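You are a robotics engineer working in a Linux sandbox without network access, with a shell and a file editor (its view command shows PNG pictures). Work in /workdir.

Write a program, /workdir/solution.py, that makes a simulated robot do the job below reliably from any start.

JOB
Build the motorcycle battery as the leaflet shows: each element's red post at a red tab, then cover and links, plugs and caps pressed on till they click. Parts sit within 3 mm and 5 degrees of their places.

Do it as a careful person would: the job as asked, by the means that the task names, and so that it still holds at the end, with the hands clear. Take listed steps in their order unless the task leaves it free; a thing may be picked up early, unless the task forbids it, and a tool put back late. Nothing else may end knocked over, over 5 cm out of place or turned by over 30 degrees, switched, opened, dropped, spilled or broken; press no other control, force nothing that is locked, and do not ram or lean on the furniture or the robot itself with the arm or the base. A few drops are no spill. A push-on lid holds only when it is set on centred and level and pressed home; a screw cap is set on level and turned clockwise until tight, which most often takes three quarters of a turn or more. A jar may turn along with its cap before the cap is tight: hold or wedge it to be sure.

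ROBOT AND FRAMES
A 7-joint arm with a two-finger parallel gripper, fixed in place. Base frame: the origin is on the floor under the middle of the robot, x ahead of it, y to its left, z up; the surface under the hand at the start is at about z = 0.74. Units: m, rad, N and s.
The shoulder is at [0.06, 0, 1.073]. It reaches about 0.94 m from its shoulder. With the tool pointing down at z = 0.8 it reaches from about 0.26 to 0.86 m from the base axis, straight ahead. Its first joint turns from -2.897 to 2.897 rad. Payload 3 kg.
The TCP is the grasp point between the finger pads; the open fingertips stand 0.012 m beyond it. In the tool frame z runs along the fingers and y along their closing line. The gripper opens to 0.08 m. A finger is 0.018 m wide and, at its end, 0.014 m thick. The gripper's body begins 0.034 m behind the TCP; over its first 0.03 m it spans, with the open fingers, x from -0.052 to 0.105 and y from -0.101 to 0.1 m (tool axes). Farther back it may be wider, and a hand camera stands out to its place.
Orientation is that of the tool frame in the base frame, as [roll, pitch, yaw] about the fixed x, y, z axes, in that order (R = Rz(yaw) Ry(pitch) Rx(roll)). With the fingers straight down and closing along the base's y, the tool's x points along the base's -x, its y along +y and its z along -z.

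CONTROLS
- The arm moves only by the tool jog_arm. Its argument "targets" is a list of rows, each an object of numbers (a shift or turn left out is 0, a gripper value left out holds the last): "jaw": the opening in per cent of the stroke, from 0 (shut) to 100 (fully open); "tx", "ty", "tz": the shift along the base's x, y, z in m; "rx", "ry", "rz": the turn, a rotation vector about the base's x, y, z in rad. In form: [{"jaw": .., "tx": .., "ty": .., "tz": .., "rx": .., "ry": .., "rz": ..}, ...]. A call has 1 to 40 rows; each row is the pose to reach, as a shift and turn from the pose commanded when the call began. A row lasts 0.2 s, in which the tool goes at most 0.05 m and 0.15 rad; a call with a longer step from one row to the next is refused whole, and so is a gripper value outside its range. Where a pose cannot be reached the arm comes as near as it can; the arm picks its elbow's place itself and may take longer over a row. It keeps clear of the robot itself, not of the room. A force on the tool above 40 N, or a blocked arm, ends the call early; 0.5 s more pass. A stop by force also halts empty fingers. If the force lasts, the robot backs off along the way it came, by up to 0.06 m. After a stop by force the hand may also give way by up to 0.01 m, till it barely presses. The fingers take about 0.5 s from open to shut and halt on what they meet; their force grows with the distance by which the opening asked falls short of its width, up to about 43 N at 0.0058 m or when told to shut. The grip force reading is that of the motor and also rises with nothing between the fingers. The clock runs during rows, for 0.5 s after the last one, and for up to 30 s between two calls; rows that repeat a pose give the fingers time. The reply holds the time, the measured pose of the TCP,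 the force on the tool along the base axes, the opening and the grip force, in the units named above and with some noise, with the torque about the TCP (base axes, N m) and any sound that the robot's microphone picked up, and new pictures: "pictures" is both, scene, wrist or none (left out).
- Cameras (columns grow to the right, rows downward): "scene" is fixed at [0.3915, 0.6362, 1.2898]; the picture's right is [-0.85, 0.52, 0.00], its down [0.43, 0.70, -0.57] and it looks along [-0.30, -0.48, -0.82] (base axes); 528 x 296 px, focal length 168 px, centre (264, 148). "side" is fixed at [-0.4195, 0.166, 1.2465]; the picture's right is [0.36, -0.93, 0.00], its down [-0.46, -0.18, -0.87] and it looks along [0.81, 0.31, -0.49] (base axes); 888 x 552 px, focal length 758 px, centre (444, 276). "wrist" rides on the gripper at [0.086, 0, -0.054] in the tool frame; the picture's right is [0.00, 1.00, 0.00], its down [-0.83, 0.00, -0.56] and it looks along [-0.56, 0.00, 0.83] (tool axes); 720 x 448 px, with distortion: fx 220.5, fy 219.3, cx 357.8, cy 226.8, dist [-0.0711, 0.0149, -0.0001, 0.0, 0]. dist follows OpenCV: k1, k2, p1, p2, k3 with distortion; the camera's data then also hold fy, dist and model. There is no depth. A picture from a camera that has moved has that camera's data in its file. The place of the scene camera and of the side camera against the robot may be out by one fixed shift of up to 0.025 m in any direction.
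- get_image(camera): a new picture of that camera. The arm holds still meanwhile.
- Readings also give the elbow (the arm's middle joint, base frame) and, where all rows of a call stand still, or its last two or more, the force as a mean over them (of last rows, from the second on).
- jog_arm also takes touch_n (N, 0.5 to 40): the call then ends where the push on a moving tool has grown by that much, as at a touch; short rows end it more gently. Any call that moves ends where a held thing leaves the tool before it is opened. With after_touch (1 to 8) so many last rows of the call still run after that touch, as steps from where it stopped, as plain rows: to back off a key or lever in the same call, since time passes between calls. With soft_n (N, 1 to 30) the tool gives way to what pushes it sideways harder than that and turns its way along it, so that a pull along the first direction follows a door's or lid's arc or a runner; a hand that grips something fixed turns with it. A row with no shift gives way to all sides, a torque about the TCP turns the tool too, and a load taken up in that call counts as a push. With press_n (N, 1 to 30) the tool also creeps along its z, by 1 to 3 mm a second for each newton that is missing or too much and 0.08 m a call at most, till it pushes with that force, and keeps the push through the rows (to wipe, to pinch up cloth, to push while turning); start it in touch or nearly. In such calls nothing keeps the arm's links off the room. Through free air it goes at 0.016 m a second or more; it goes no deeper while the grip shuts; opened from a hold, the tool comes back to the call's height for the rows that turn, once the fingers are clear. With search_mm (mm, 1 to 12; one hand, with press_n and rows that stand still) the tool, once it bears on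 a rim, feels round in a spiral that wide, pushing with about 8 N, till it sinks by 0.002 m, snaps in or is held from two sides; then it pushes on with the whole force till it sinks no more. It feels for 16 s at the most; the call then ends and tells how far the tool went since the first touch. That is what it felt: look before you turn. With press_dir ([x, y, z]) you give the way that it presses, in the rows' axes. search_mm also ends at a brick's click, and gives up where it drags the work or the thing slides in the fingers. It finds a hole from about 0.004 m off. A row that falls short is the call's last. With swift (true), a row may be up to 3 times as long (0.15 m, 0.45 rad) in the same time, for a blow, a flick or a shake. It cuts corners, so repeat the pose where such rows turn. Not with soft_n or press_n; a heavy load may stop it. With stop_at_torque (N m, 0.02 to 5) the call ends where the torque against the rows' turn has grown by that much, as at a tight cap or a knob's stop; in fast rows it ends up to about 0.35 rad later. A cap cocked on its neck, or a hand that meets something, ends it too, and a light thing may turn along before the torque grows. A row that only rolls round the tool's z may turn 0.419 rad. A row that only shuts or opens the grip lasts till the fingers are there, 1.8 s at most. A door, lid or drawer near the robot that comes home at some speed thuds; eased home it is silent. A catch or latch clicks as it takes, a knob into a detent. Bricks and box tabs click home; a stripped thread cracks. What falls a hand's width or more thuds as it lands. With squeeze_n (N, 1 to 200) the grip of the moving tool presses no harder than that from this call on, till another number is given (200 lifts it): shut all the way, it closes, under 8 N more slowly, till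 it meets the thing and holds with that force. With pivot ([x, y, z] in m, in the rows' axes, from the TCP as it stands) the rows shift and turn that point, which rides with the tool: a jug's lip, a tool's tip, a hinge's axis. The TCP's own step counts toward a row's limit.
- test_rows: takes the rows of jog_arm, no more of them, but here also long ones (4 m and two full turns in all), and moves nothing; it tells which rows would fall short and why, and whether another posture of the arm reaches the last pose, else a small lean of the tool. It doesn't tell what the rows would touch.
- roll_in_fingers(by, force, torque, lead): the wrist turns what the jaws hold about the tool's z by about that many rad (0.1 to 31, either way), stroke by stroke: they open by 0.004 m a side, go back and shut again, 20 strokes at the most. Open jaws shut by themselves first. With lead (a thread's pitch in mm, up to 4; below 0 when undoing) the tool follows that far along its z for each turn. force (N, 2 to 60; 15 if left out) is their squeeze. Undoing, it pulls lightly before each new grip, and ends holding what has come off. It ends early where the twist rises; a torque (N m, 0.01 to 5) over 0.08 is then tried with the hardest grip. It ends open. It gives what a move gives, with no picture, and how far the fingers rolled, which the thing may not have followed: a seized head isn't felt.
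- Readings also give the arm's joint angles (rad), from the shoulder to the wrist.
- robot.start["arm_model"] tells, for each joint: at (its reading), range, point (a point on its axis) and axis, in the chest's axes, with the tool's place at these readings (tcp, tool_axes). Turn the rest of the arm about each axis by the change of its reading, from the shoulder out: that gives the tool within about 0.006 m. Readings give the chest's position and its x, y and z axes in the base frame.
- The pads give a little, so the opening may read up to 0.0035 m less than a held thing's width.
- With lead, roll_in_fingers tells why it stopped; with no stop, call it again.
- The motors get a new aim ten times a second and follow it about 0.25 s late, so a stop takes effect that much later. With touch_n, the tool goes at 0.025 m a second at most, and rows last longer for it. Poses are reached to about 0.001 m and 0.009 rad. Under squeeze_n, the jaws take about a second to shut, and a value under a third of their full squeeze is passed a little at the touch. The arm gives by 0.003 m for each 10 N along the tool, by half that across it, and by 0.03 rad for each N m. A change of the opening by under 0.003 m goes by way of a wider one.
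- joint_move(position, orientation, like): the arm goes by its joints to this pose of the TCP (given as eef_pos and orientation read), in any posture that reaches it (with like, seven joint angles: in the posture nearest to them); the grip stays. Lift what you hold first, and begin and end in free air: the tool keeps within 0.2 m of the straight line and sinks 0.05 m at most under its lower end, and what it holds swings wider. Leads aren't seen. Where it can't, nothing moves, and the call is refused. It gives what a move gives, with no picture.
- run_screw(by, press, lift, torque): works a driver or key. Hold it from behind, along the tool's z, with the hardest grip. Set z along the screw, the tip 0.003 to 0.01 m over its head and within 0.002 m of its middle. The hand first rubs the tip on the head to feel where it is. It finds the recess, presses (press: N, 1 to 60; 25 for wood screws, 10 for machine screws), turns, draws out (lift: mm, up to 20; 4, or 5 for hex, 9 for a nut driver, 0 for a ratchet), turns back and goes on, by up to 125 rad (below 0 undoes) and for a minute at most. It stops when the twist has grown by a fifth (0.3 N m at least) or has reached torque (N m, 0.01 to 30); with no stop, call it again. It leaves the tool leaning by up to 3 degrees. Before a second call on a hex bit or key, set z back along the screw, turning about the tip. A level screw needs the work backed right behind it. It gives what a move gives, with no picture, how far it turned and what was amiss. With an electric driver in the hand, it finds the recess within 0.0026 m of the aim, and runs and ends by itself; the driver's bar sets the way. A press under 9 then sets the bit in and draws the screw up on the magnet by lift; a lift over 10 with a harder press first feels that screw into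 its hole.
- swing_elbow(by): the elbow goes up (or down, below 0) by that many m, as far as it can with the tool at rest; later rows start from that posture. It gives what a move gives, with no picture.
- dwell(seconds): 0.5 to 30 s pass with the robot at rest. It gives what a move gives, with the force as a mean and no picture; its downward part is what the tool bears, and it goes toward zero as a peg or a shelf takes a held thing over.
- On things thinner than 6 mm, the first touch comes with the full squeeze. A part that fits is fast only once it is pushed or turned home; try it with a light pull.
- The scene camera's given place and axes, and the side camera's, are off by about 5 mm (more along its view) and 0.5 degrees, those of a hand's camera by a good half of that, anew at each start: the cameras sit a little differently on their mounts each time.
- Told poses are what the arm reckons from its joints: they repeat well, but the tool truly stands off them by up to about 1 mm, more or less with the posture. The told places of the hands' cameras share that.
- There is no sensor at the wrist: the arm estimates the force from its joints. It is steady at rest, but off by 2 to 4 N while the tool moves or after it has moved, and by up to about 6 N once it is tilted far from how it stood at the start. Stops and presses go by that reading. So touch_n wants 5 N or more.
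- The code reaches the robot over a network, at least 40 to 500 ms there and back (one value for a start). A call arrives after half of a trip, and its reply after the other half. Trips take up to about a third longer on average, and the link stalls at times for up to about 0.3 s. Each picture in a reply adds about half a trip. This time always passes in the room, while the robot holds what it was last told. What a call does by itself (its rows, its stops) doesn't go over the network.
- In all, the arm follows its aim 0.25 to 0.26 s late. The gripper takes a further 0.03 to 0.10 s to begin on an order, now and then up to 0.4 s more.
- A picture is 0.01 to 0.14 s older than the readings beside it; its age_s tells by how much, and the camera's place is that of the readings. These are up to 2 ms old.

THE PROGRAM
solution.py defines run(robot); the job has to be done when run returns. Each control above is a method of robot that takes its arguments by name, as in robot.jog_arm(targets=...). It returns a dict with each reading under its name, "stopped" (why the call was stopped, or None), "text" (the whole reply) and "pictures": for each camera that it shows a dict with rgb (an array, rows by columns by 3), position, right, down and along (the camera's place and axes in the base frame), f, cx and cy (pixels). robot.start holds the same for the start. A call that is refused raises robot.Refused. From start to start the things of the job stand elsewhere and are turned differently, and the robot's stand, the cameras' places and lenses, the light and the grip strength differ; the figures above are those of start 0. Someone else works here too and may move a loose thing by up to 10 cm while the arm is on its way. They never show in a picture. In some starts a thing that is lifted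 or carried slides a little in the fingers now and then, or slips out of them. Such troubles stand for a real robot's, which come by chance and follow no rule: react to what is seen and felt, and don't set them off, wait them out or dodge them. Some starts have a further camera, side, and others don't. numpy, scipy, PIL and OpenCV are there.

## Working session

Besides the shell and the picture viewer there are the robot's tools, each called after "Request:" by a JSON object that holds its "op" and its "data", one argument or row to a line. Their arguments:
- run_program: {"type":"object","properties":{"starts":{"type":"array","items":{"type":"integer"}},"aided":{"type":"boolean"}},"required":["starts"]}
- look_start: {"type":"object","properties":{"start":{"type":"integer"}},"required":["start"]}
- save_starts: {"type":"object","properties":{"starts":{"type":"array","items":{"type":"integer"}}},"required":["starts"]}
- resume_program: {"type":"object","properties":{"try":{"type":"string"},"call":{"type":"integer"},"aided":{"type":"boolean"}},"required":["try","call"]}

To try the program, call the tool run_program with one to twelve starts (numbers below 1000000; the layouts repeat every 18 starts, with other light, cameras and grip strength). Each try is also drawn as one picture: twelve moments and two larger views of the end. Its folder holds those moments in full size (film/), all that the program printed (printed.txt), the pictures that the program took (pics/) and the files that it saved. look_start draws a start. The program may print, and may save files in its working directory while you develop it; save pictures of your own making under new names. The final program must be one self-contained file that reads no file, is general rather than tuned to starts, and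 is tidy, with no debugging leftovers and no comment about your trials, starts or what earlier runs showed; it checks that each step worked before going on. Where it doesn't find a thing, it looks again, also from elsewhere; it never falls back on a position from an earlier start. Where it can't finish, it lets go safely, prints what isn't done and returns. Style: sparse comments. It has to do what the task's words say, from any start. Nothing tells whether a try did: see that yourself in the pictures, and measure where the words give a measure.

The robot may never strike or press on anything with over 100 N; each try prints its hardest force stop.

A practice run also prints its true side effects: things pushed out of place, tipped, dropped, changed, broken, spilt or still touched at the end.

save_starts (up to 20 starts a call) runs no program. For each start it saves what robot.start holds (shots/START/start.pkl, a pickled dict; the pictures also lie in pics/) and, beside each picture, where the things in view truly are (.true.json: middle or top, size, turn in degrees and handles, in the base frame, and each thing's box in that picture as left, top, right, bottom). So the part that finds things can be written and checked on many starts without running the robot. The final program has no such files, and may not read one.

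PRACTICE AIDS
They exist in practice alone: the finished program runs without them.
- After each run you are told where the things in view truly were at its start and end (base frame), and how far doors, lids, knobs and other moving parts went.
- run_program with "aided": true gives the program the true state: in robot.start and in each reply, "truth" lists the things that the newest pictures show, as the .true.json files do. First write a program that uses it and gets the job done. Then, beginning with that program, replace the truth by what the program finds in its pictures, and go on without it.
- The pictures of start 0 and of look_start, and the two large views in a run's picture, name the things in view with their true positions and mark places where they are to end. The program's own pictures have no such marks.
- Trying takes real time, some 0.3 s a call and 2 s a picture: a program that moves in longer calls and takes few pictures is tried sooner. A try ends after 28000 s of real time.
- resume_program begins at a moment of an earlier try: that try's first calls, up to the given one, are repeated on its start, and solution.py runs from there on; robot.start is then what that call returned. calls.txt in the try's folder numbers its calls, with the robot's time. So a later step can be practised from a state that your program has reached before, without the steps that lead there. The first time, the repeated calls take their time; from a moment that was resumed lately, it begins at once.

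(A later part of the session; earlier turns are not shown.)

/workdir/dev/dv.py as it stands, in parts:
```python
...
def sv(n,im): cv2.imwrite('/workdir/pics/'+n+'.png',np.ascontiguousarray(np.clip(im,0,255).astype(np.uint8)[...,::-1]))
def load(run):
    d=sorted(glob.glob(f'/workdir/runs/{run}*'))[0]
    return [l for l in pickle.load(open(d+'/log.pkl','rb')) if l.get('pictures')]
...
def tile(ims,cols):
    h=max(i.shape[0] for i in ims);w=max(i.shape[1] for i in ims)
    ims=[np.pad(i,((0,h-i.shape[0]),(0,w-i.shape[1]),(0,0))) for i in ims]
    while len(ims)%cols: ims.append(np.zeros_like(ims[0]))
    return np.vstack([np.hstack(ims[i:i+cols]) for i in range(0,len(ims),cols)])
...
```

```bash
cd /workdir; cat src/c_vision.py; cat dev/dv.py; cat dev/measure.py
```

```text
# ---------------------------------------------------------------- pictures

class View:
    """A picture with its lens and the pose of its camera (mount, seen from carrier)."""

    def __init__(self, picture, carrier, mount, width=None):
        self.rgb = picture["rgb"].astype(np.float32)
        self.focal = np.array([picture["f"], picture.get("fy", picture["f"])])
        self.centre = np.array([picture["cx"], picture["cy"]]) + PIXEL_ORIGIN
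        self.dist = np.asarray(picture.get("dist", np.zeros(5)), float)
        self.size = np.array(self.rgb.shape[1::-1])
        self.carrier, self.mount, self.width = carrier, mount, width
        self.gain = np.ones(3, np.float32)

    @property
    def camera(self):
        return self.carrier @ self.mount

    def bend(self, xy):
        k1, k2, p1, p2, k3 = self.dist
        x, y = xy[..., 0], xy[..., 1]
        r2 = np.minimum(x * x + y * y, 9.0)
        radial = 1 + r2 * (k1 + r2 * (k2 + r2 * k3))
        return np.stack([x * radial + 2 * p1 * x * y + p2 * (r2 + 2 * x * x),
                         y * radial + p1 * (r2 + 2 * y * y) + 2 * p2 * x * y], -1)

    def project(self, points, camera=None):
        q = carry(inverse(self.camera if camera is None else camera), points)
        return self.bend(q[..., :2] / np.maximum(q[..., 2:], 1e-3)) * self.focal + self.centre

    def rays(self, pixels):
        bent = (np.asarray(pixels, float) - self.centre) / self.focal
        xy = bent.copy()
        for _ in range(12):
            xy += bent - self.bend(xy)
        return unit(np.concatenate([xy, np.ones_like(xy[..., :1])], -1) @ self.camera[:3, :3].T)

    def on_level(self, pixels, z):
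        eye, rays = self.camera[:3, 3], self.rays(pixels)
        return eye + rays * (z - eye[2]) / np.minimum(rays[..., 2:], -1e-3)

    def inside(self, pixels, border=3):
        return np.all((pixels >= border) & (pixels <= self.size - 1 - border), -1)

    def sample(self, pixels):
        grid = np.asarray(pixels, np.float32)
        return cv2.remap(self.rgb, grid[..., 0], grid[..., 1], cv2.INTER_CUBIC, borderMode=cv2.BORDER_REPLICATE)

    def hidden(self, points, blockers, margin=0.7 * MM):
        hidden = ~self.inside(self.project(points))
        if self.width is not None:
            blockers = [*blockers, (hand_shape(self.width), self.carrier)]
        for shape, T in blockers:
            back = inverse(T)
            hidden |= shape.hides(carry(back, self.camera[:3, 3]), carry(back, points), margin)
        return hidden


def cue_level(cue, rgb):
    """How much of the cue a colour has, in steps of about one clear edge."""
    r, g, b = np.moveaxis(np.maximum(rgb, 0), -1, 0)
    total = r + g + b + 30
    if cue in ("light", "dark"):
        return np.log(total) * (10 if cue == "light" else -10)
    if cue == "red":
        return (r - g) / total * 8
    if cue == "blue":
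        return (b - r) / total * 8
    if cue == "yellow":
        return (g - b) / total * 12
    return (b - r) / total * 25


def find_edges(view, shape, T, reach, blockers=()):
    """The shape's edge points that the view should show, and where it does show them."""
    eye = carry(inverse(T), view.camera[:3, 3])
    sight = unit(eye - shape.points)
    front, second = np.sum(shape.face * sight, 1), np.sum(shape.other * sight, 1)
    marks = ~shape.other.any(1)
    contour = np.where(marks, front > 0.2, front * second < 0)
    crease = shape.crease & (front > 0.15) & (second > 0.15)
    index = np.flatnonzero(contour | crease)
    index = index[~shape.hides(eye, shape.points[index])]
    index = index[~view.hidden(carry(T, shape.points[index]), blockers)]
    inward = np.where((front[index] > 0)[:, None], np.cross(shape.face[index], shape.along[index]),
                      np.cross(shape.along[index], shape.other[index]))
    # A contour that has more of the same shape right behind it doesn't show by colour.
    outward = unit(np.cross(shape.along[index], sight[index]))
    outward *= -np.sign(np.sum(outward * inward, 1))[:, None]
    beyond = eye + 3 * (shape.points[index] + 0.8 * MM * outward - eye)
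    backed = np.zeros(len(index), bool)
    for cue in set(shape.cues[index]):
        same = (shape.cues[index] == cue) & ~marks[index]
        backed[same] = shape.hides(eye, beyond[same], 0, cue)
    keep = ~backed | crease[index]
    index, inward = index[keep], inward[keep]
    cues = np.where(crease[index], "light", shape.cues[index])
    points = shape.points[index]
    if not len(points):
        return index, np.zeros((0, 2)), np.zeros((0, 2)), np.zeros(0)
    pixels = view.project(carry(T, points))
    tangent = unit(view.project(carry(T, points + 1e-4 * shape.along[index])) - pixels)
    normal = tangent[:, ::-1] * [1, -1]
    normal *= -np.sign(np.sum(normal * (view.project(carry(T, points + 1e-4 * inward)) - pixels), 1))[:, None]
    steps = np.arange(-reach - 2, reach + 2.01, 0.5)
    line = pixels[:, None] + steps[:, None] * normal[:, None]
    profile = sum(view.sample(line + k * tangent[:, None]) for k in (-0.8, 0, 0.8)) / 3 * view.gain
    slope = np.linalg.norm(profile[:, 2:] - profile[:, :-2], axis=2)
    contrast = np.zeros((len(points), len(steps) - 8))
    for cue in set(cues):
        level = cue_level(cue, profile[cues == cue])
        contrast[cues == cue] = np.minimum(level[:, 1:-7] - level[:, 7:-1], 2.5 * (level[:, 3:-5] - level[:, 5:-3]))
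    before, here, after = slope[:, 2:-4], slope[:, 3:-3], slope[:, 4:-2]
    strength = np.clip(contrast, 0, 1) * np.clip(here / 10, 0, 1) * ((here >= before) & (here > after))
    merit = strength * (1 + 0.15 * np.log1p(np.maximum(contrast, 0))) * np.exp(-0.5 * (steps[4:-4] / reach) ** 2)
    best = np.arange(len(points)), merit.argmax(1)
    fine = 0.25 * (after - before)[best] / np.maximum((2 * here - before - after)[best], 1e-6)
    offset = steps[4:-4][best[1]] + np.clip(fine, -0.3, 0.3)
    return index, pixels + offset[:, None] * normal, normal, strength[best]


def adjust(state, move, scene, prior, reaches=(5, 3, 2, 1.5, 1.5)):
    """Fit a state to the edges in pictures.

    scene(state) lists (view, camera, shape, pose, blockers); move(state, d) changes the state by a vector whose
    entries are thought to be within about prior. Gives the state and the share of edge points that were met.
    """
    prior = np.asarray(prior, float)
    total = np.zeros(len(prior))
    for reach in reaches:
        found = []
        for view, camera, shape, T, blockers in scene(move(state, total)):
            view.mount = inverse(view.carrier) @ camera
            found.append(find_edges(view, shape, T, reach, blockers))
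        strength = np.concatenate([f[3] for f in found])

        def misses(d):
            return np.concatenate([np.sum((view.project(carry(T, shape.points[f[0]]), camera) - f[1]) * f[2], 1)
                                   for (view, camera, shape, T, _), f in zip(scene(move(state, d)), found)])

        miss = misses(total)
        slopes = np.array([misses(total + 1e-3 * step) - miss for step in np.diag(prior)]).T * 1e3
        for scale in (0.7, 0.4, 0.25, 0.25):
            weight = strength / (1 + (miss / (scale * reach)) ** 2) ** 2 / EDGE_NOISE ** 2
            normal = slopes.T @ (slopes * weight[:, None]) + np.eye(len(prior))
            step = -np.linalg.solve(normal, slopes.T @ (weight * miss) + total / prior)
            total, miss = total + step * prior, miss + slopes @ step
    support = np.sum(np.minimum(1, 2 * strength) * (np.abs(miss) < 0.8))
    return move(state, total), support / max(len(miss), 1), len(miss)


PIXEL_ORIGIN = -0.5
EDGE_NOISE = 0.7
import sys,pickle,glob,os
import numpy as np, cv2
np.set_printoptions(suppress=True,precision=2,linewidth=200)
def sv(n,im): cv2.imwrite('/workdir/pics/'+n+'.png',np.ascontiguousarray(np.clip(im,0,255).astype(np.uint8)[...,::-1]))
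def load(run):
    d=sorted(glob.glob(f'/workdir/runs/{run}*'))[0]
    return [l for l in pickle.load(open(d+'/log.pkl','rb')) if l.get('pictures')]
def src(g,*names):
    for n in names: exec(compile(open(glob.glob(f'/workdir/src/{n}*.py')[0]).read(),n,'exec'),g)
def tile(ims,cols):
    h=max(i.shape[0] for i in ims);w=max(i.shape[1] for i in ims)
    ims=[np.pad(i,((0,h-i.shape[0]),(0,w-i.shape[1]),(0,0))) for i in ims]
    while len(ims)%cols: ims.append(np.zeros_like(ims[0]))
    return np.vstack([np.hstack(ims[i:i+cols]) for i in range(0,len(ims),cols)])
def overlay(g,view,items,size=480,pad=12,box=None,reach=1.5,gamma=1):
    F=[(g['find_edges'](view,s,T,reach,b),T,s) for s,T,b in items]; F=[((s.points[f[0]],)+f[1:],T) for f,T,s in F]
    px=np.vstack([view.project(g['carry'](T,f[0])) for f,T in F]); st=np.concatenate([f[3] for f,T in F]); got=np.vstack([f[1] for f,T in F])
    if box is None:
        if not len(px): return np.zeros((size,size,3),np.uint8)
        lo=np.maximum(px.min(0)-pad,0).astype(int);hi=np.minimum(px.max(0)+pad,view.size).astype(int)
    else: lo,hi=np.array(box[:2]),np.array(box[2:])
    k=size/max(hi-lo)
    im=cv2.resize(255*(view.rgb[lo[1]:hi[1],lo[0]:hi[0]]/255)**gamma,None,fx=k,fy=k,interpolation=cv2.INTER_CUBIC).clip(0,255).astype(np.uint8)
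    for p,s,q in zip(px,st,got):
        ok=s>0.3 and np.linalg.norm(p-q)<0.8
        cv2.circle(im,tuple((((p-lo+.5)*k-.5)*16).astype(int).tolist()),16,(0,255,0) if ok else (255,0,255),-1,cv2.LINE_AA,4)
    return im
import sys; sys.path.insert(0,'dev')
from dv import *
G=globals(); src(G,'a_','c_')
from functools import lru_cache
@lru_cache(None)
def _hand(w):
    s=Shape(); h=w/2
    s.box(44,204,-70,-34)
    for k in (-1,1):
        s.box(19,15,-9,12.5,y=k*(h+7))
        s.solid(rectangle(22,16,-22,y=k*(h+19)),rectangle(20,12,-8,y=k*(h+9)))
        s.box(22,27,-35,-22,y=k*(h+14))
    return s.done()
def hand_shape(w): return _hand(round(w*1000))
def tool(l):
    T=np.eye(4);T[:3,:3]=Rotation.from_euler('xyz',l['orientation']).as_matrix();T[:3,3]=l['eef_pos'];return T
def case(L,W,wall,pitch,div,tabw,tabd):
    s=Shape(4.03)
    s.box(L,W,-100,0)
    s.outline(rectangle(L,W,0),'light')
    for i in range(6):
        x0=(i-3)*pitch+div/2 if i else -L/2+wall; x1=(i-2)*pitch-div/2 if i<5 else L/2-wall
        s.outline(rectangle(x1-x0,W-2*wall,0,(x0+x1)/2),'dark')
    return s.done()
def element(py,sl,sw,z0,z1,d,z2,d2,z3):
    s=Shape()
    s.box(28,93,0,80)
    for y,c in ((-py,'red'),(py,None)):
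        s.box(sl,sw,z0,z1,y=y,cue=c,creases=False)
        s.cone(d,d,z1,z2,y=y,cue=c,rims=(0,0)); s.cone(d,d2,z2,z3,y=y,cue=c,rims=(0,1))
    s.outline(rectangle(sl,sw,z1,y=py),'light')
    return s.done()
def cover(L,W,t,rl,rw,rh,pitch,py,ring,hole,vent):
    s=Shape(3.03)
    s.box(L,W,0,t,cue='dark'); s.box(rl,rw,t,rh,cue='dark',creases=True)
    s.outline(circle(ring,t,-2.5*pitch,-py),'red'); s.outline(circle(ring,t,2.5*pitch,-py),'blue')
    for i in range(6):
        for y in (-py,py): s.outline(circle(hole,t,(i-2.5)*pitch,y),'dark')
        s.outline(circle(vent,rh,(i-2.5)*pitch,0),'dark')
    return s.done()
def link(L,W,t,k0,k1,h,p,d):
    s=Shape(1.53)
    s.box(L,W,0,t,cue='grey',creases=True); s.solid(rectangle(k0,W,t),rectangle(k1,W,h),cue='grey',creases=True,rims=(0,1))
    for x in (-p,p): s.outline(circle(d,t,x),'dark')
    return s.done()
def plug(d,ds,z0,z1,d2,h,z00):
    s=Shape(1.53)
    s.cone(ds,ds,0,z0,cue='yellow',rims=(1,0)); s.cone(d,d,z0,z1,cue='yellow',rims=(1,1)); s.cone(d,d2,z1,h,cue='yellow',rims=(0,1))
    return s.done()
def cap(d,z1,d2,h,c):
    s=Shape(1.53)
    s.cone(d,d,0,z1,cue=c); s.cone(d,d2,z1,h,cue=c,rims=(0,1))
    return s.done()
L=load('003')
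s,c=np.sin(np.radians(34.2)),np.cos(np.radians(34.2))
M0=np.eye(4);M0[:3,:3]=np.array([[0,1,0],[-c,0,-s],[-s,0,c]]).T;M0[:3,3]=[.086,0,-.0547]
V=[View(l['pictures']['wrist'],tool(l),M0,l['width']) for l in L]
def P(x,y,z,a): return shift(x*MM,y*MM,z*MM)@turn('z',a)
```

```bash
cd /workdir; cat dev/exp_head.py; cat solution.py | tail -40; cat dev/rect.py; cat /tmp/m1.py; ls runs/008_start1 runs/008_start1/pics
```

```text
import cv2
import numpy as np
from scipy import ndimage
from scipy.spatial.transform import Rotation

MM = 0.001
UP = np.array([0.0, 0.0, 1.0])


# ---------------------------------------------------------------- poses

def pose(position=(0, 0, 0), rotvec=(0, 0, 0)):
    T = np.eye(4)
    T[:3, :3] = Rotation.from_rotvec(rotvec).as_matrix()
    T[:3, 3] = position
    return T


def shift(x=0.0, y=0.0, z=0.0):
    return pose((x, y, z))


def turn(axis, degrees):
    return pose(rotvec=np.radians(degrees) * np.eye(3)["xyz".index(axis)])


def inverse(T):
    return np.linalg.inv(T)


def carry(T, points):
    return np.asarray(points, float) @ T[:3, :3].T + T[:3, 3]


def rotvec(T):
    return Rotation.from_matrix(T[:3, :3]).as_rotvec()


def angle_between(A, B):
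    return np.degrees(np.linalg.norm(rotvec(inverse(A) @ B)))


def distance(A, B):
    return np.linalg.norm(A[:3, 3] - B[:3, 3])


def yaw_of(T):
    return np.degrees(np.arctan2(T[1, 0], T[0, 0]))


def unit(v):
    v = np.asarray(v, float)
    return v / np.maximum(np.linalg.norm(v, axis=-1, keepdims=True), 1e-12)


def nudge(T, d):
    """T shifted by d[:3] and turned about its own origin by d[3:], both along the outer axes."""
    moved = pose(rotvec=d[3:]) @ T
    moved[:3, 3] = T[:3, 3] + d[:3]
    return moved


# ---------------------------------------------------------------- solid models (built in mm)

def rectangle(length, width, z, x=0.0, y=0.0):
    return np.array([[x + sx * length / 2, y + sy * width / 2, z]
                     for sx, sy in ((-1, -1), (1, -1), (1, 1), (-1, 1))])


def circle(diameter, z, x=0.0, y=0.0, sides=24):
    a = np.arange(sides) * 2 * np.pi / sides
    return np.c_[x + diameter / 2 * np.cos(a), y + diameter / 2 * np.sin(a), np.full(sides, float(z))]


class Shape:
    """Convex solids, and the edges that a picture of them shows.

    A cue names the colour that an edge has on its inner side; edges without one aren't looked for.
    """

    def __init__(self, spacing=2.03):
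        self.spacing = spacing
        self.solids, self.corners, self.rows, self.cues = [], [], [], []

    def edge(self, a, b, face, other, cue, crease):
        count = max(1, round(np.linalg.norm(b - a) / self.spacing))
        for t in (np.arange(count) + 0.5) / count:
            self.rows.append(np.r_[(a + t * (b - a)) * MM, unit(b - a), face, other, crease])
            self.cues.append(cue)

    def solid(self, low, high, cue=None, creases=False, rims=(True, True)):
        """The hull of two level polygons, one above the other."""
        nxt = np.roll(np.arange(len(low)), -1)
        sides = unit(np.cross(low[nxt] - low, high - low))
        normals = np.vstack([sides, UP, -UP])
        on_face = np.vstack([low, high[0], low[0]])
        self.solids.append((normals, np.sum(normals * on_face, 1) * MM, cue))
        self.corners.append(np.vstack([low, high]) * MM)
        for i, j in enumerate(nxt if cue else ()):
            self.edge(low[j], high[j], sides[i], sides[j], cue, False)
            if rims[0]:
                self.edge(low[j], low[i], -UP, sides[i], cue, False)
            if rims[1]:
                self.edge(high[i], high[j], UP, sides[i], cue, creases)
        return self

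    def box(self, length, width, z0, z1, x=0.0, y=0.0, **options):
        return self.solid(rectangle(length, width, z0, x, y), rectangle(length, width, z1, x, y), **options)

    def cone(self, d0, d1, z0, z1, x=0.0, y=0.0, **options):
        return self.solid(circle(d0, z0, x, y), circle(d1, z1, x, y), **options)

    def outline(self, points, cue, normal=UP):
        """A mark on a face; the cue lies to the left of the points' way round."""
        for a, b in zip(points, np.roll(points, -1, 0)):
            self.edge(a, b, normal, 0 * UP, cue, False)
        return self

    def done(self):
        rows = np.array(self.rows).reshape(-1, 13)
        self.points, self.along, self.face, self.other = (rows[:, i:i + 3] for i in (0, 3, 6, 9))
        self.crease, self.cues = rows[:, 12] > 0, np.array(self.cues)
        self.hull = np.vstack(self.corners)
        self.middle = (self.hull.min(0) + self.hull.max(0)) / 2
        self.radius = np.linalg.norm(self.hull - self.middle, axis=1).max()
        return self

    def hides(self, eye, points, margin=-0.2 * MM, only=None):
        """Which sight lines from the eye to the points (own axes) pass through the shape."""
        hidden = np.zeros(len(points), bool)
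        rays = points - eye
        t = np.clip(rays @ (self.middle - eye) / np.sum(rays * rays, 1), 0, 1)
        near = np.flatnonzero(np.linalg.norm(eye + t[:, None] * rays - self.middle, axis=1) < self.radius + abs(margin))
        for normals, offsets, cue in self.solids:
            if not len(near) or only not in (None, cue):
                continue
            rate = rays[near] @ normals.T
            t = (offsets + margin - normals @ eye) / np.where(np.abs(rate) < 1e-12, 1e-12, rate)
            enter = np.where(rate <= -1e-12, t, 0).max(1)
            leave = np.where(rate > -1e-12, t, 1).min(1)
            hidden[near] |= enter < np.minimum(leave, 1)
        return hidden

    def clearance(self, points):
        """About how far each point (own axes) is outside the shape."""
        return np.min([(points @ normals.T - offsets).max(1) for normals, offsets, _ in self.solids], 0)
import pickle,time
np.set_printoptions(suppress=True,precision=2,linewidth=200)
def G(x,y,z,h,tilt=0): return shift(x*MM,y*MM,z*MM)@turn('z',h)@turn('y',-tilt)@turn('y',180)
class A:
    def __init__(s,robot):
        s.r=robot; s.last=robot.start; s.log=[]; s.cmd=s.T
    @property
    def T(s):
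        T=np.eye(4);T[:3,:3]=Rotation.from_euler('xyz',s.last['orientation']).as_matrix();T[:3,3]=s.last['eef_pos'];return T
    def go(s,T=None,pic=None,step=0.04,hold=1,jaw=None,quiet=False,**k):
        T=s.cmd if T is None else T
        d=T[:3,3]-s.cmd[:3,3]; w=rotvec(T@inverse(s.cmd))
        n=int(max(1,np.ceil(np.linalg.norm(d)/step),np.ceil(np.linalg.norm(w)/0.14)))
        rows=[dict(zip(('tx','ty','tz','rx','ry','rz'),map(float,np.r_[d,w]*min(1,i/n)))) for i in range(1,n+1+hold)]
        if jaw is not None:
            for r in rows: r['jaw']=jaw/0.8
        if pic: k['pictures']=pic
        s.last=l=s.r.jog_arm(targets=rows,**k)
        s.cmd=s.T if (l['stopped'] or 'press_n' in k or 'soft_n' in k) else T
        extra={a:b for a,b in l.items() if not a.startswith('stop') and a not in ('mean force','stopped','text','time','eef_pos','orientation','wrist_force','wrist_torque','width','grasp_force','joint angles','elbow','chest position','chest axes','truth','pictures',"joints allow a turn about the tool's z of")}
        if not quiet: print(len(s.log)+1,'at',s.T[:3,3]*1000,'err',(s.T-T)[:3,3]*1000,(1000*rotvec(s.T@inverse(T))).round(),'F',l['wrist_force'],'M',l['wrist_torque'],'w',l['width'],l['grasp_force'],(l['stopped'] or '')[:70],extra or '')
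        s.log.append(l)
        return l
    def truth(s,name,near):
        t=[t for t in s.last.get('truth',[]) if name in t['name']]
        if t:
            t=min(t,key=lambda t:np.linalg.norm(np.array(t['centre'][:2])-np.array(near)*MM)); print('   truth',t['name'],t['centre'],t['yaw'],t['tilt'],t['foot_top_z']); return t
    def save(s): pickle.dump(s.log,open('log.pkl','wb'))
    def go(s,T=None,pic=None,step=0.04,hold=1,jaw=None,quiet=False,**k):
        T=s.cmd if T is None else T
        d=T[:3,3]-s.cmd[:3,3]; w=rotvec(T@inverse(s.cmd))
        n=int(max(1,np.ceil(np.linalg.norm(d)/step),np.ceil(np.linalg.norm(w)/0.14)))
        rows=[dict(zip(('tx','ty','tz','rx','ry','rz'),map(float,np.r_[d,w]*min(1,i/n)))) for i in range(1,n+1+hold)]
        if jaw is not None:
            for r in rows: r['jaw']=jaw/0.8
        if pic: k['pictures']=pic
        s.last=l=s.r.jog_arm(targets=rows,**k)
        s.cmd=s.T if (l['stopped'] or 'press_n' in k or 'soft_n' in k) else T
        extra={a:b for a,b in l.items() if not a.startswith('stop') and a not in ('mean force','stopped','text','time','eef_pos','orientation','wrist_force','wrist_torque','width','grasp_force','joint angles','elbow','chest position','chest axes','truth','pictures',"joints allow a turn about the tool's z of")}
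        if not quiet: print(len(s.log)+1,'at',s.T[:3,3]*1000,'err',(s.T-T)[:3,3]*1000,(1000*rotvec(s.T@inverse(T))).round(),'F',l['wrist_force'],'M',l['wrist_torque'],'w',l['width'],l['grasp_force'],(l['stopped'] or '')[:70],extra or '')
        s.log.append(l)
        return l
    def truth(s,name,near):
        t=[t for t in s.last.get('truth',[]) if name in t['name']]
        if t:
            t=min(t,key=lambda t:np.linalg.norm(np.array(t['centre'][:2])-np.array(near)*MM)); print('   truth',t['name'],t['centre'],t['yaw'],t['tilt'],t['foot_top_z']); return t
    def save(s): pickle.dump(s.log,open('log.pkl','wb'))
def run(robot):
    a=A(robot)
    el=[t for t in robot.start['truth'] if t['name']=='cell element']
    if len(el)<6:
        a.go(pic='both',quiet=True); el=[t for t in a.last['truth'] if t['name']=='cell element']
    print(len(el))
    c=np.mean([t['centre'] for t in el],0); yaw=el[0]['yaw']
    B=shift(c[0],c[1],0)@turn('z',yaw)@shift(.27,.01)
    pickle.dump(B,open('B.pkl','wb'))
    q=dict(quiet=True)
    a.go(shift(z=1.1-a.cmd[2,3])@a.cmd,**q)
    a.go(B@G(0,0,1100,60),pic='wrist',**q)
    a.go(B@G(10,0,950,10),pic='wrist',**q)
    a.go(B@G(0,20,900,90),pic='wrist',**q)
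    a.go(B@G(0,0,960,90,-20),pic='wrist',**q)
    a.go(B@G(-10,0,920,180),pic='wrist',**q)
    a.go(B@G(-270,0,950,180),pic='wrist',**q)
    a.go(B@G(-50,-50,980,90),pic='wrist',**q)
    a.go(B@G(130,-50,980,90),pic='wrist',**q)
    a.go(B@G(270,-30,960,30,15),pic='wrist')
    a.save()
import numpy as np,cv2,pickle
def proj(c,P):
    q=(np.asarray(P,float)-c['position'])@np.array([c['right'],c['down'],c['along']]).T
    x=q[...,0]/q[...,2];y=q[...,1]/q[...,2]; r2=x*x+y*y
    k1,k2,p1,p2,k3=c.get('dist',np.zeros(5))
    g=1+r2*(k1+r2*(k2+r2*k3))
    xd=x*g+2*p1*x*y+p2*(r2+2*x*x); yd=y*g+p1*(r2+2*y*y)+2*p2*x*y
    uv=np.stack([c['f']*xd+c['cx'],c.get('fy',c['f'])*yd+c['cy']],-1)
    uv[q[...,2]<=0]=-1e4
    return uv
def rect(c,o,ex,ey,w,h,res):
    u,v=np.meshgrid(np.arange(int(w/res))*res,np.arange(int(h/res))*res)
    P=np.array(o)+u[...,None]*np.array(ex)+v[...,None]*np.array(ey)
    m=proj(c,P).astype(np.float32)
    return cv2.remap(c['rgb'],m[...,0],m[...,1],cv2.INTER_CUBIC)
def sv(n,im): cv2.imwrite('/workdir/pics/'+n+'.png',np.ascontiguousarray(im[...,::-1]))
def load(run): return [l for l in pickle.load(open(f'/workdir/runs/{run}/log.pkl','rb')) if l.get('pictures')]
def ray(c,uv):
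    uv=np.asarray(uv,float)
    xd=(uv[...,0]-c['cx'])/c['f']; yd=(uv[...,1]-c['cy'])/c.get('fy',c['f'])
    k1,k2,p1,p2,k3=c.get('dist',np.zeros(5)); x,y=xd,yd
    for _ in range(30):
        r2=x*x+y*y; g=1+r2*(k1+r2*(k2+r2*k3))
        x,y=(xd-2*p1*x*y-p2*(r2+2*x*x))/g,(yd-p1*(r2+2*y*y)-2*p2*x*y)/g
    d=x[...,None]*c['right']+y[...,None]*c['down']+c['along']
    return d/np.linalg.norm(d,axis=-1,keepdims=True)
def tri(obs):
    A=np.zeros((3,3));b=np.zeros(3)
    for c,uv in obs:
        d=ray(c,uv);M=np.eye(3)-np.outer(d,d);A+=M;b+=M@c['position']
    P=np.linalg.solve(A,b)
    return P.round(4),[np.round(np.linalg.norm(proj(c,P[None])[0]-uv),1) for c,uv in obs]
def onz(c,uv,z):
    d=ray(c,uv); return c['position']+d*((z-c['position'][2])/d[...,2])[...,None]
exec(open('dev/measure.py').read())
D=dict(mount=[-1.5,1.9,3,0,0,0],casep=[330.5,515,844,0],case=[202,102,2.2,33,2,14,14],el=[27,26,16,83,89,8,107,3,113],lk=[50,17,7,17,14,23,16.5,12],
 lp=[496,442,105,549,481,80,592,464,-92,689,485,-155],cp=[659,590,4],cov=[209,109,14,190,20,26,33,27,24,11,11],
 pl=[18,10,8,25,16,27,0],pp=[363,334,423,316,228,371],cap=[19,23,16,25],capp=[308,314,133,342])
PR=dict(mount=[4,4,4,10,10,10],casep=[4,4,4,1],case=[4,4,1,.5,1,1,1],el=[1,1,1,2,2,1,2,1,.3],lk=[.3,.3,2,2,2,.3,.5,1],lp=[.4,.4,.4]*4,cp=[.4,.4,.4],cov=[.4,.4,3,4,3,.4,.5,2,2,2,2],
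 pl=[.4,2,2,2,2,.4,1],pp=[.4]*6,cap=[2,3,2,3],capp=[3]*4)
def unpack(x):
    o={};i=0
    for k,v in D.items(): o[k]=x[i:i+len(v)];i+=len(v)
    return o
@lru_cache(40)
def mk(f,a): return f(*a)
def scene(x):
    o=unpack(x);M=nudge(M0,o['mount']*MM); out=[]
    add=lambda i,s,T,b=[]: out.append((V[i],V[i].carrier@M,s,T,b))
    t=lambda k:tuple(o[k])
    cs=mk(case,t('case'));CT=P(*o['casep'])
    for i in (0,1,2,3,5,7,8,9,10,11,18): add(i,cs,CT)
    for i in (7,18,19,1):
        for ex,ey in ((130,440),(60,440),(130,570)):
            add(i,mk(element,t('el')),P(ex,ey,745,0))
    for i in (12,14,15):
        for a in o['lp'].reshape(-1,3): add(i,mk(link,t('lk')),P(a[0],a[1],740,a[2]))
    for i in (12,13,14): add(i,mk(cover,t('cov')),P(o['cp'][0],o['cp'][1],740,o['cp'][2]))
    for i in (16,17,18,19,10):
        for a in o['pp'].reshape(-1,2): add(i,mk(plug,t('pl')),P(a[0],a[1],740,0),[(cs,CT)])
        for a,c in zip(o['capp'].reshape(-1,2),('blue','red')): add(i,mk(cap,t('cap')+(c,)),P(a[0],a[1],740,0),[(cs,CT)])
    return out
x0=np.concatenate(list(D.values()));pr=np.concatenate(list(PR.values()))
x,sup,n=adjust(x0,lambda s,d:s+d,scene,pr,reaches=(6,6,4,3,2,1.5,1.5,1)); print(sup,n)
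for k,v in unpack(x).items(): print(k,v)
pickle.dump(x,open('/tmp/x.pkl','wb'))
S=scene(x)
def show(i,j,size=400,**k):
    it=[(s,T,b) for v,c,s,T,b in S if v is V[i]]
    return overlay(G,V[i],[it[j]],size,**k)
sv('a',tile([show(10,0),show(11,0),show(18,1),show(19,0),show(14,2),show(14,0),show(12,4,gamma=.5),show(13,0,gamma=.5),show(17,0),show(17,1),show(17,3),show(17,4)],4))
runs/008_start1:
B.pkl
calls.txt
film
film.png
log.pkl
pics
printed.txt
solution.py

runs/008_start1/pics:
000_scene.json
000_scene.png
000_side.json
000_side.png
000_wrist.json
000_wrist.png
002_wrist.json
002_wrist.png
003_wrist.json
003_wrist.png
005_wrist.json
005_wrist.png
006_wrist.json
006_wrist.png
007_wrist.json
007_wrist.png
009_wrist.json
009_wrist.png
010_wrist.json
010_wrist.png
012_wrist.json
012_wrist.png
013_wrist.json
013_wrist.png
```

```bash
cd /workdir; cat > /tmp/v1.py <<'E'
import sys; sys.path.insert(0,'dev')
from dv import *
L=load('008_start2')
sv('t',tile([l['pictures']['wrist']['rgb'] for l in L if 'wrist' in l['pictures']][:9],3))
print(len(L))
E
python3 /tmp/v1.py
```

```text
9
```

View /workdir/pics/t.png

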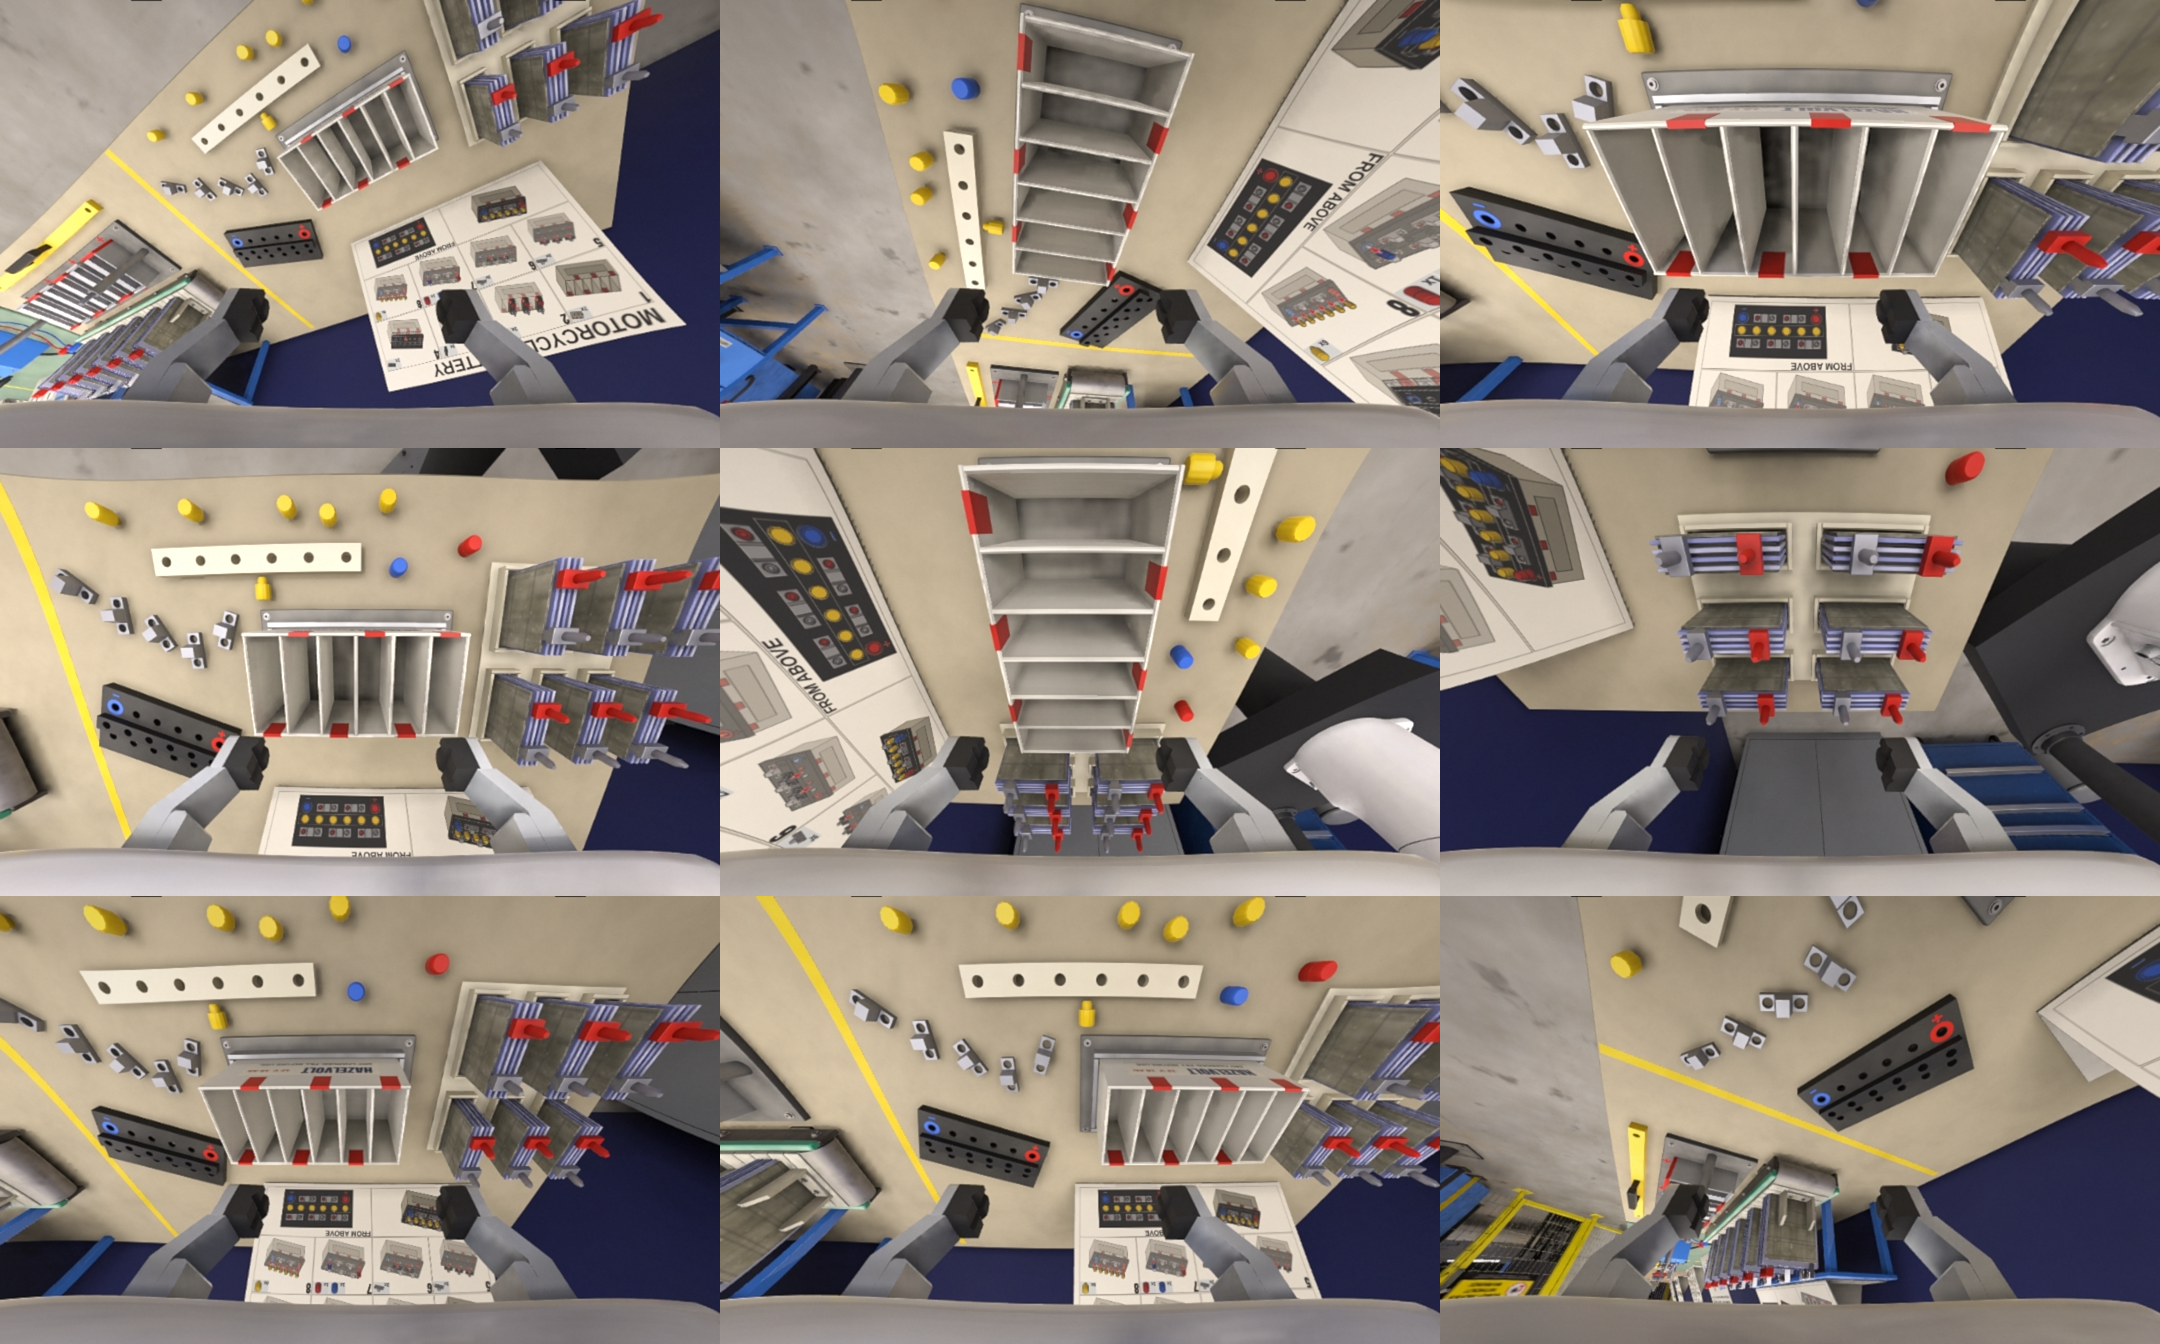

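```bash
cd /workdir; cat > /tmp/v1.py <<'E'
import sys; sys.path.insert(0,'dev')
from dv import *
ims=[]
for s in (1,4,6,8,10,11,13,14,16):
    L=[l for l in pickle.load(open(f'runs/008_start{s}/log.pkl','rb')) if l.get('pictures')]
    ims.append(L[3]['pictures']['wrist']['rgb'])
sv('t',tile(ims,3))
E
python3 /tmp/v1.py; sed -i "s#d=sorted(glob.glob(f'/workdir/runs/{run}\*'))\[0\]#d=sorted(glob.glob(f'/workdir/runs/{run}*'),key=len)[0]#" dev/dv.py; grep -n "d=sorted" dev/dv.py
```

```text
6:    d=sorted(glob.glob(f'/workdir/runs/{run}*'),key=len)[0]
```

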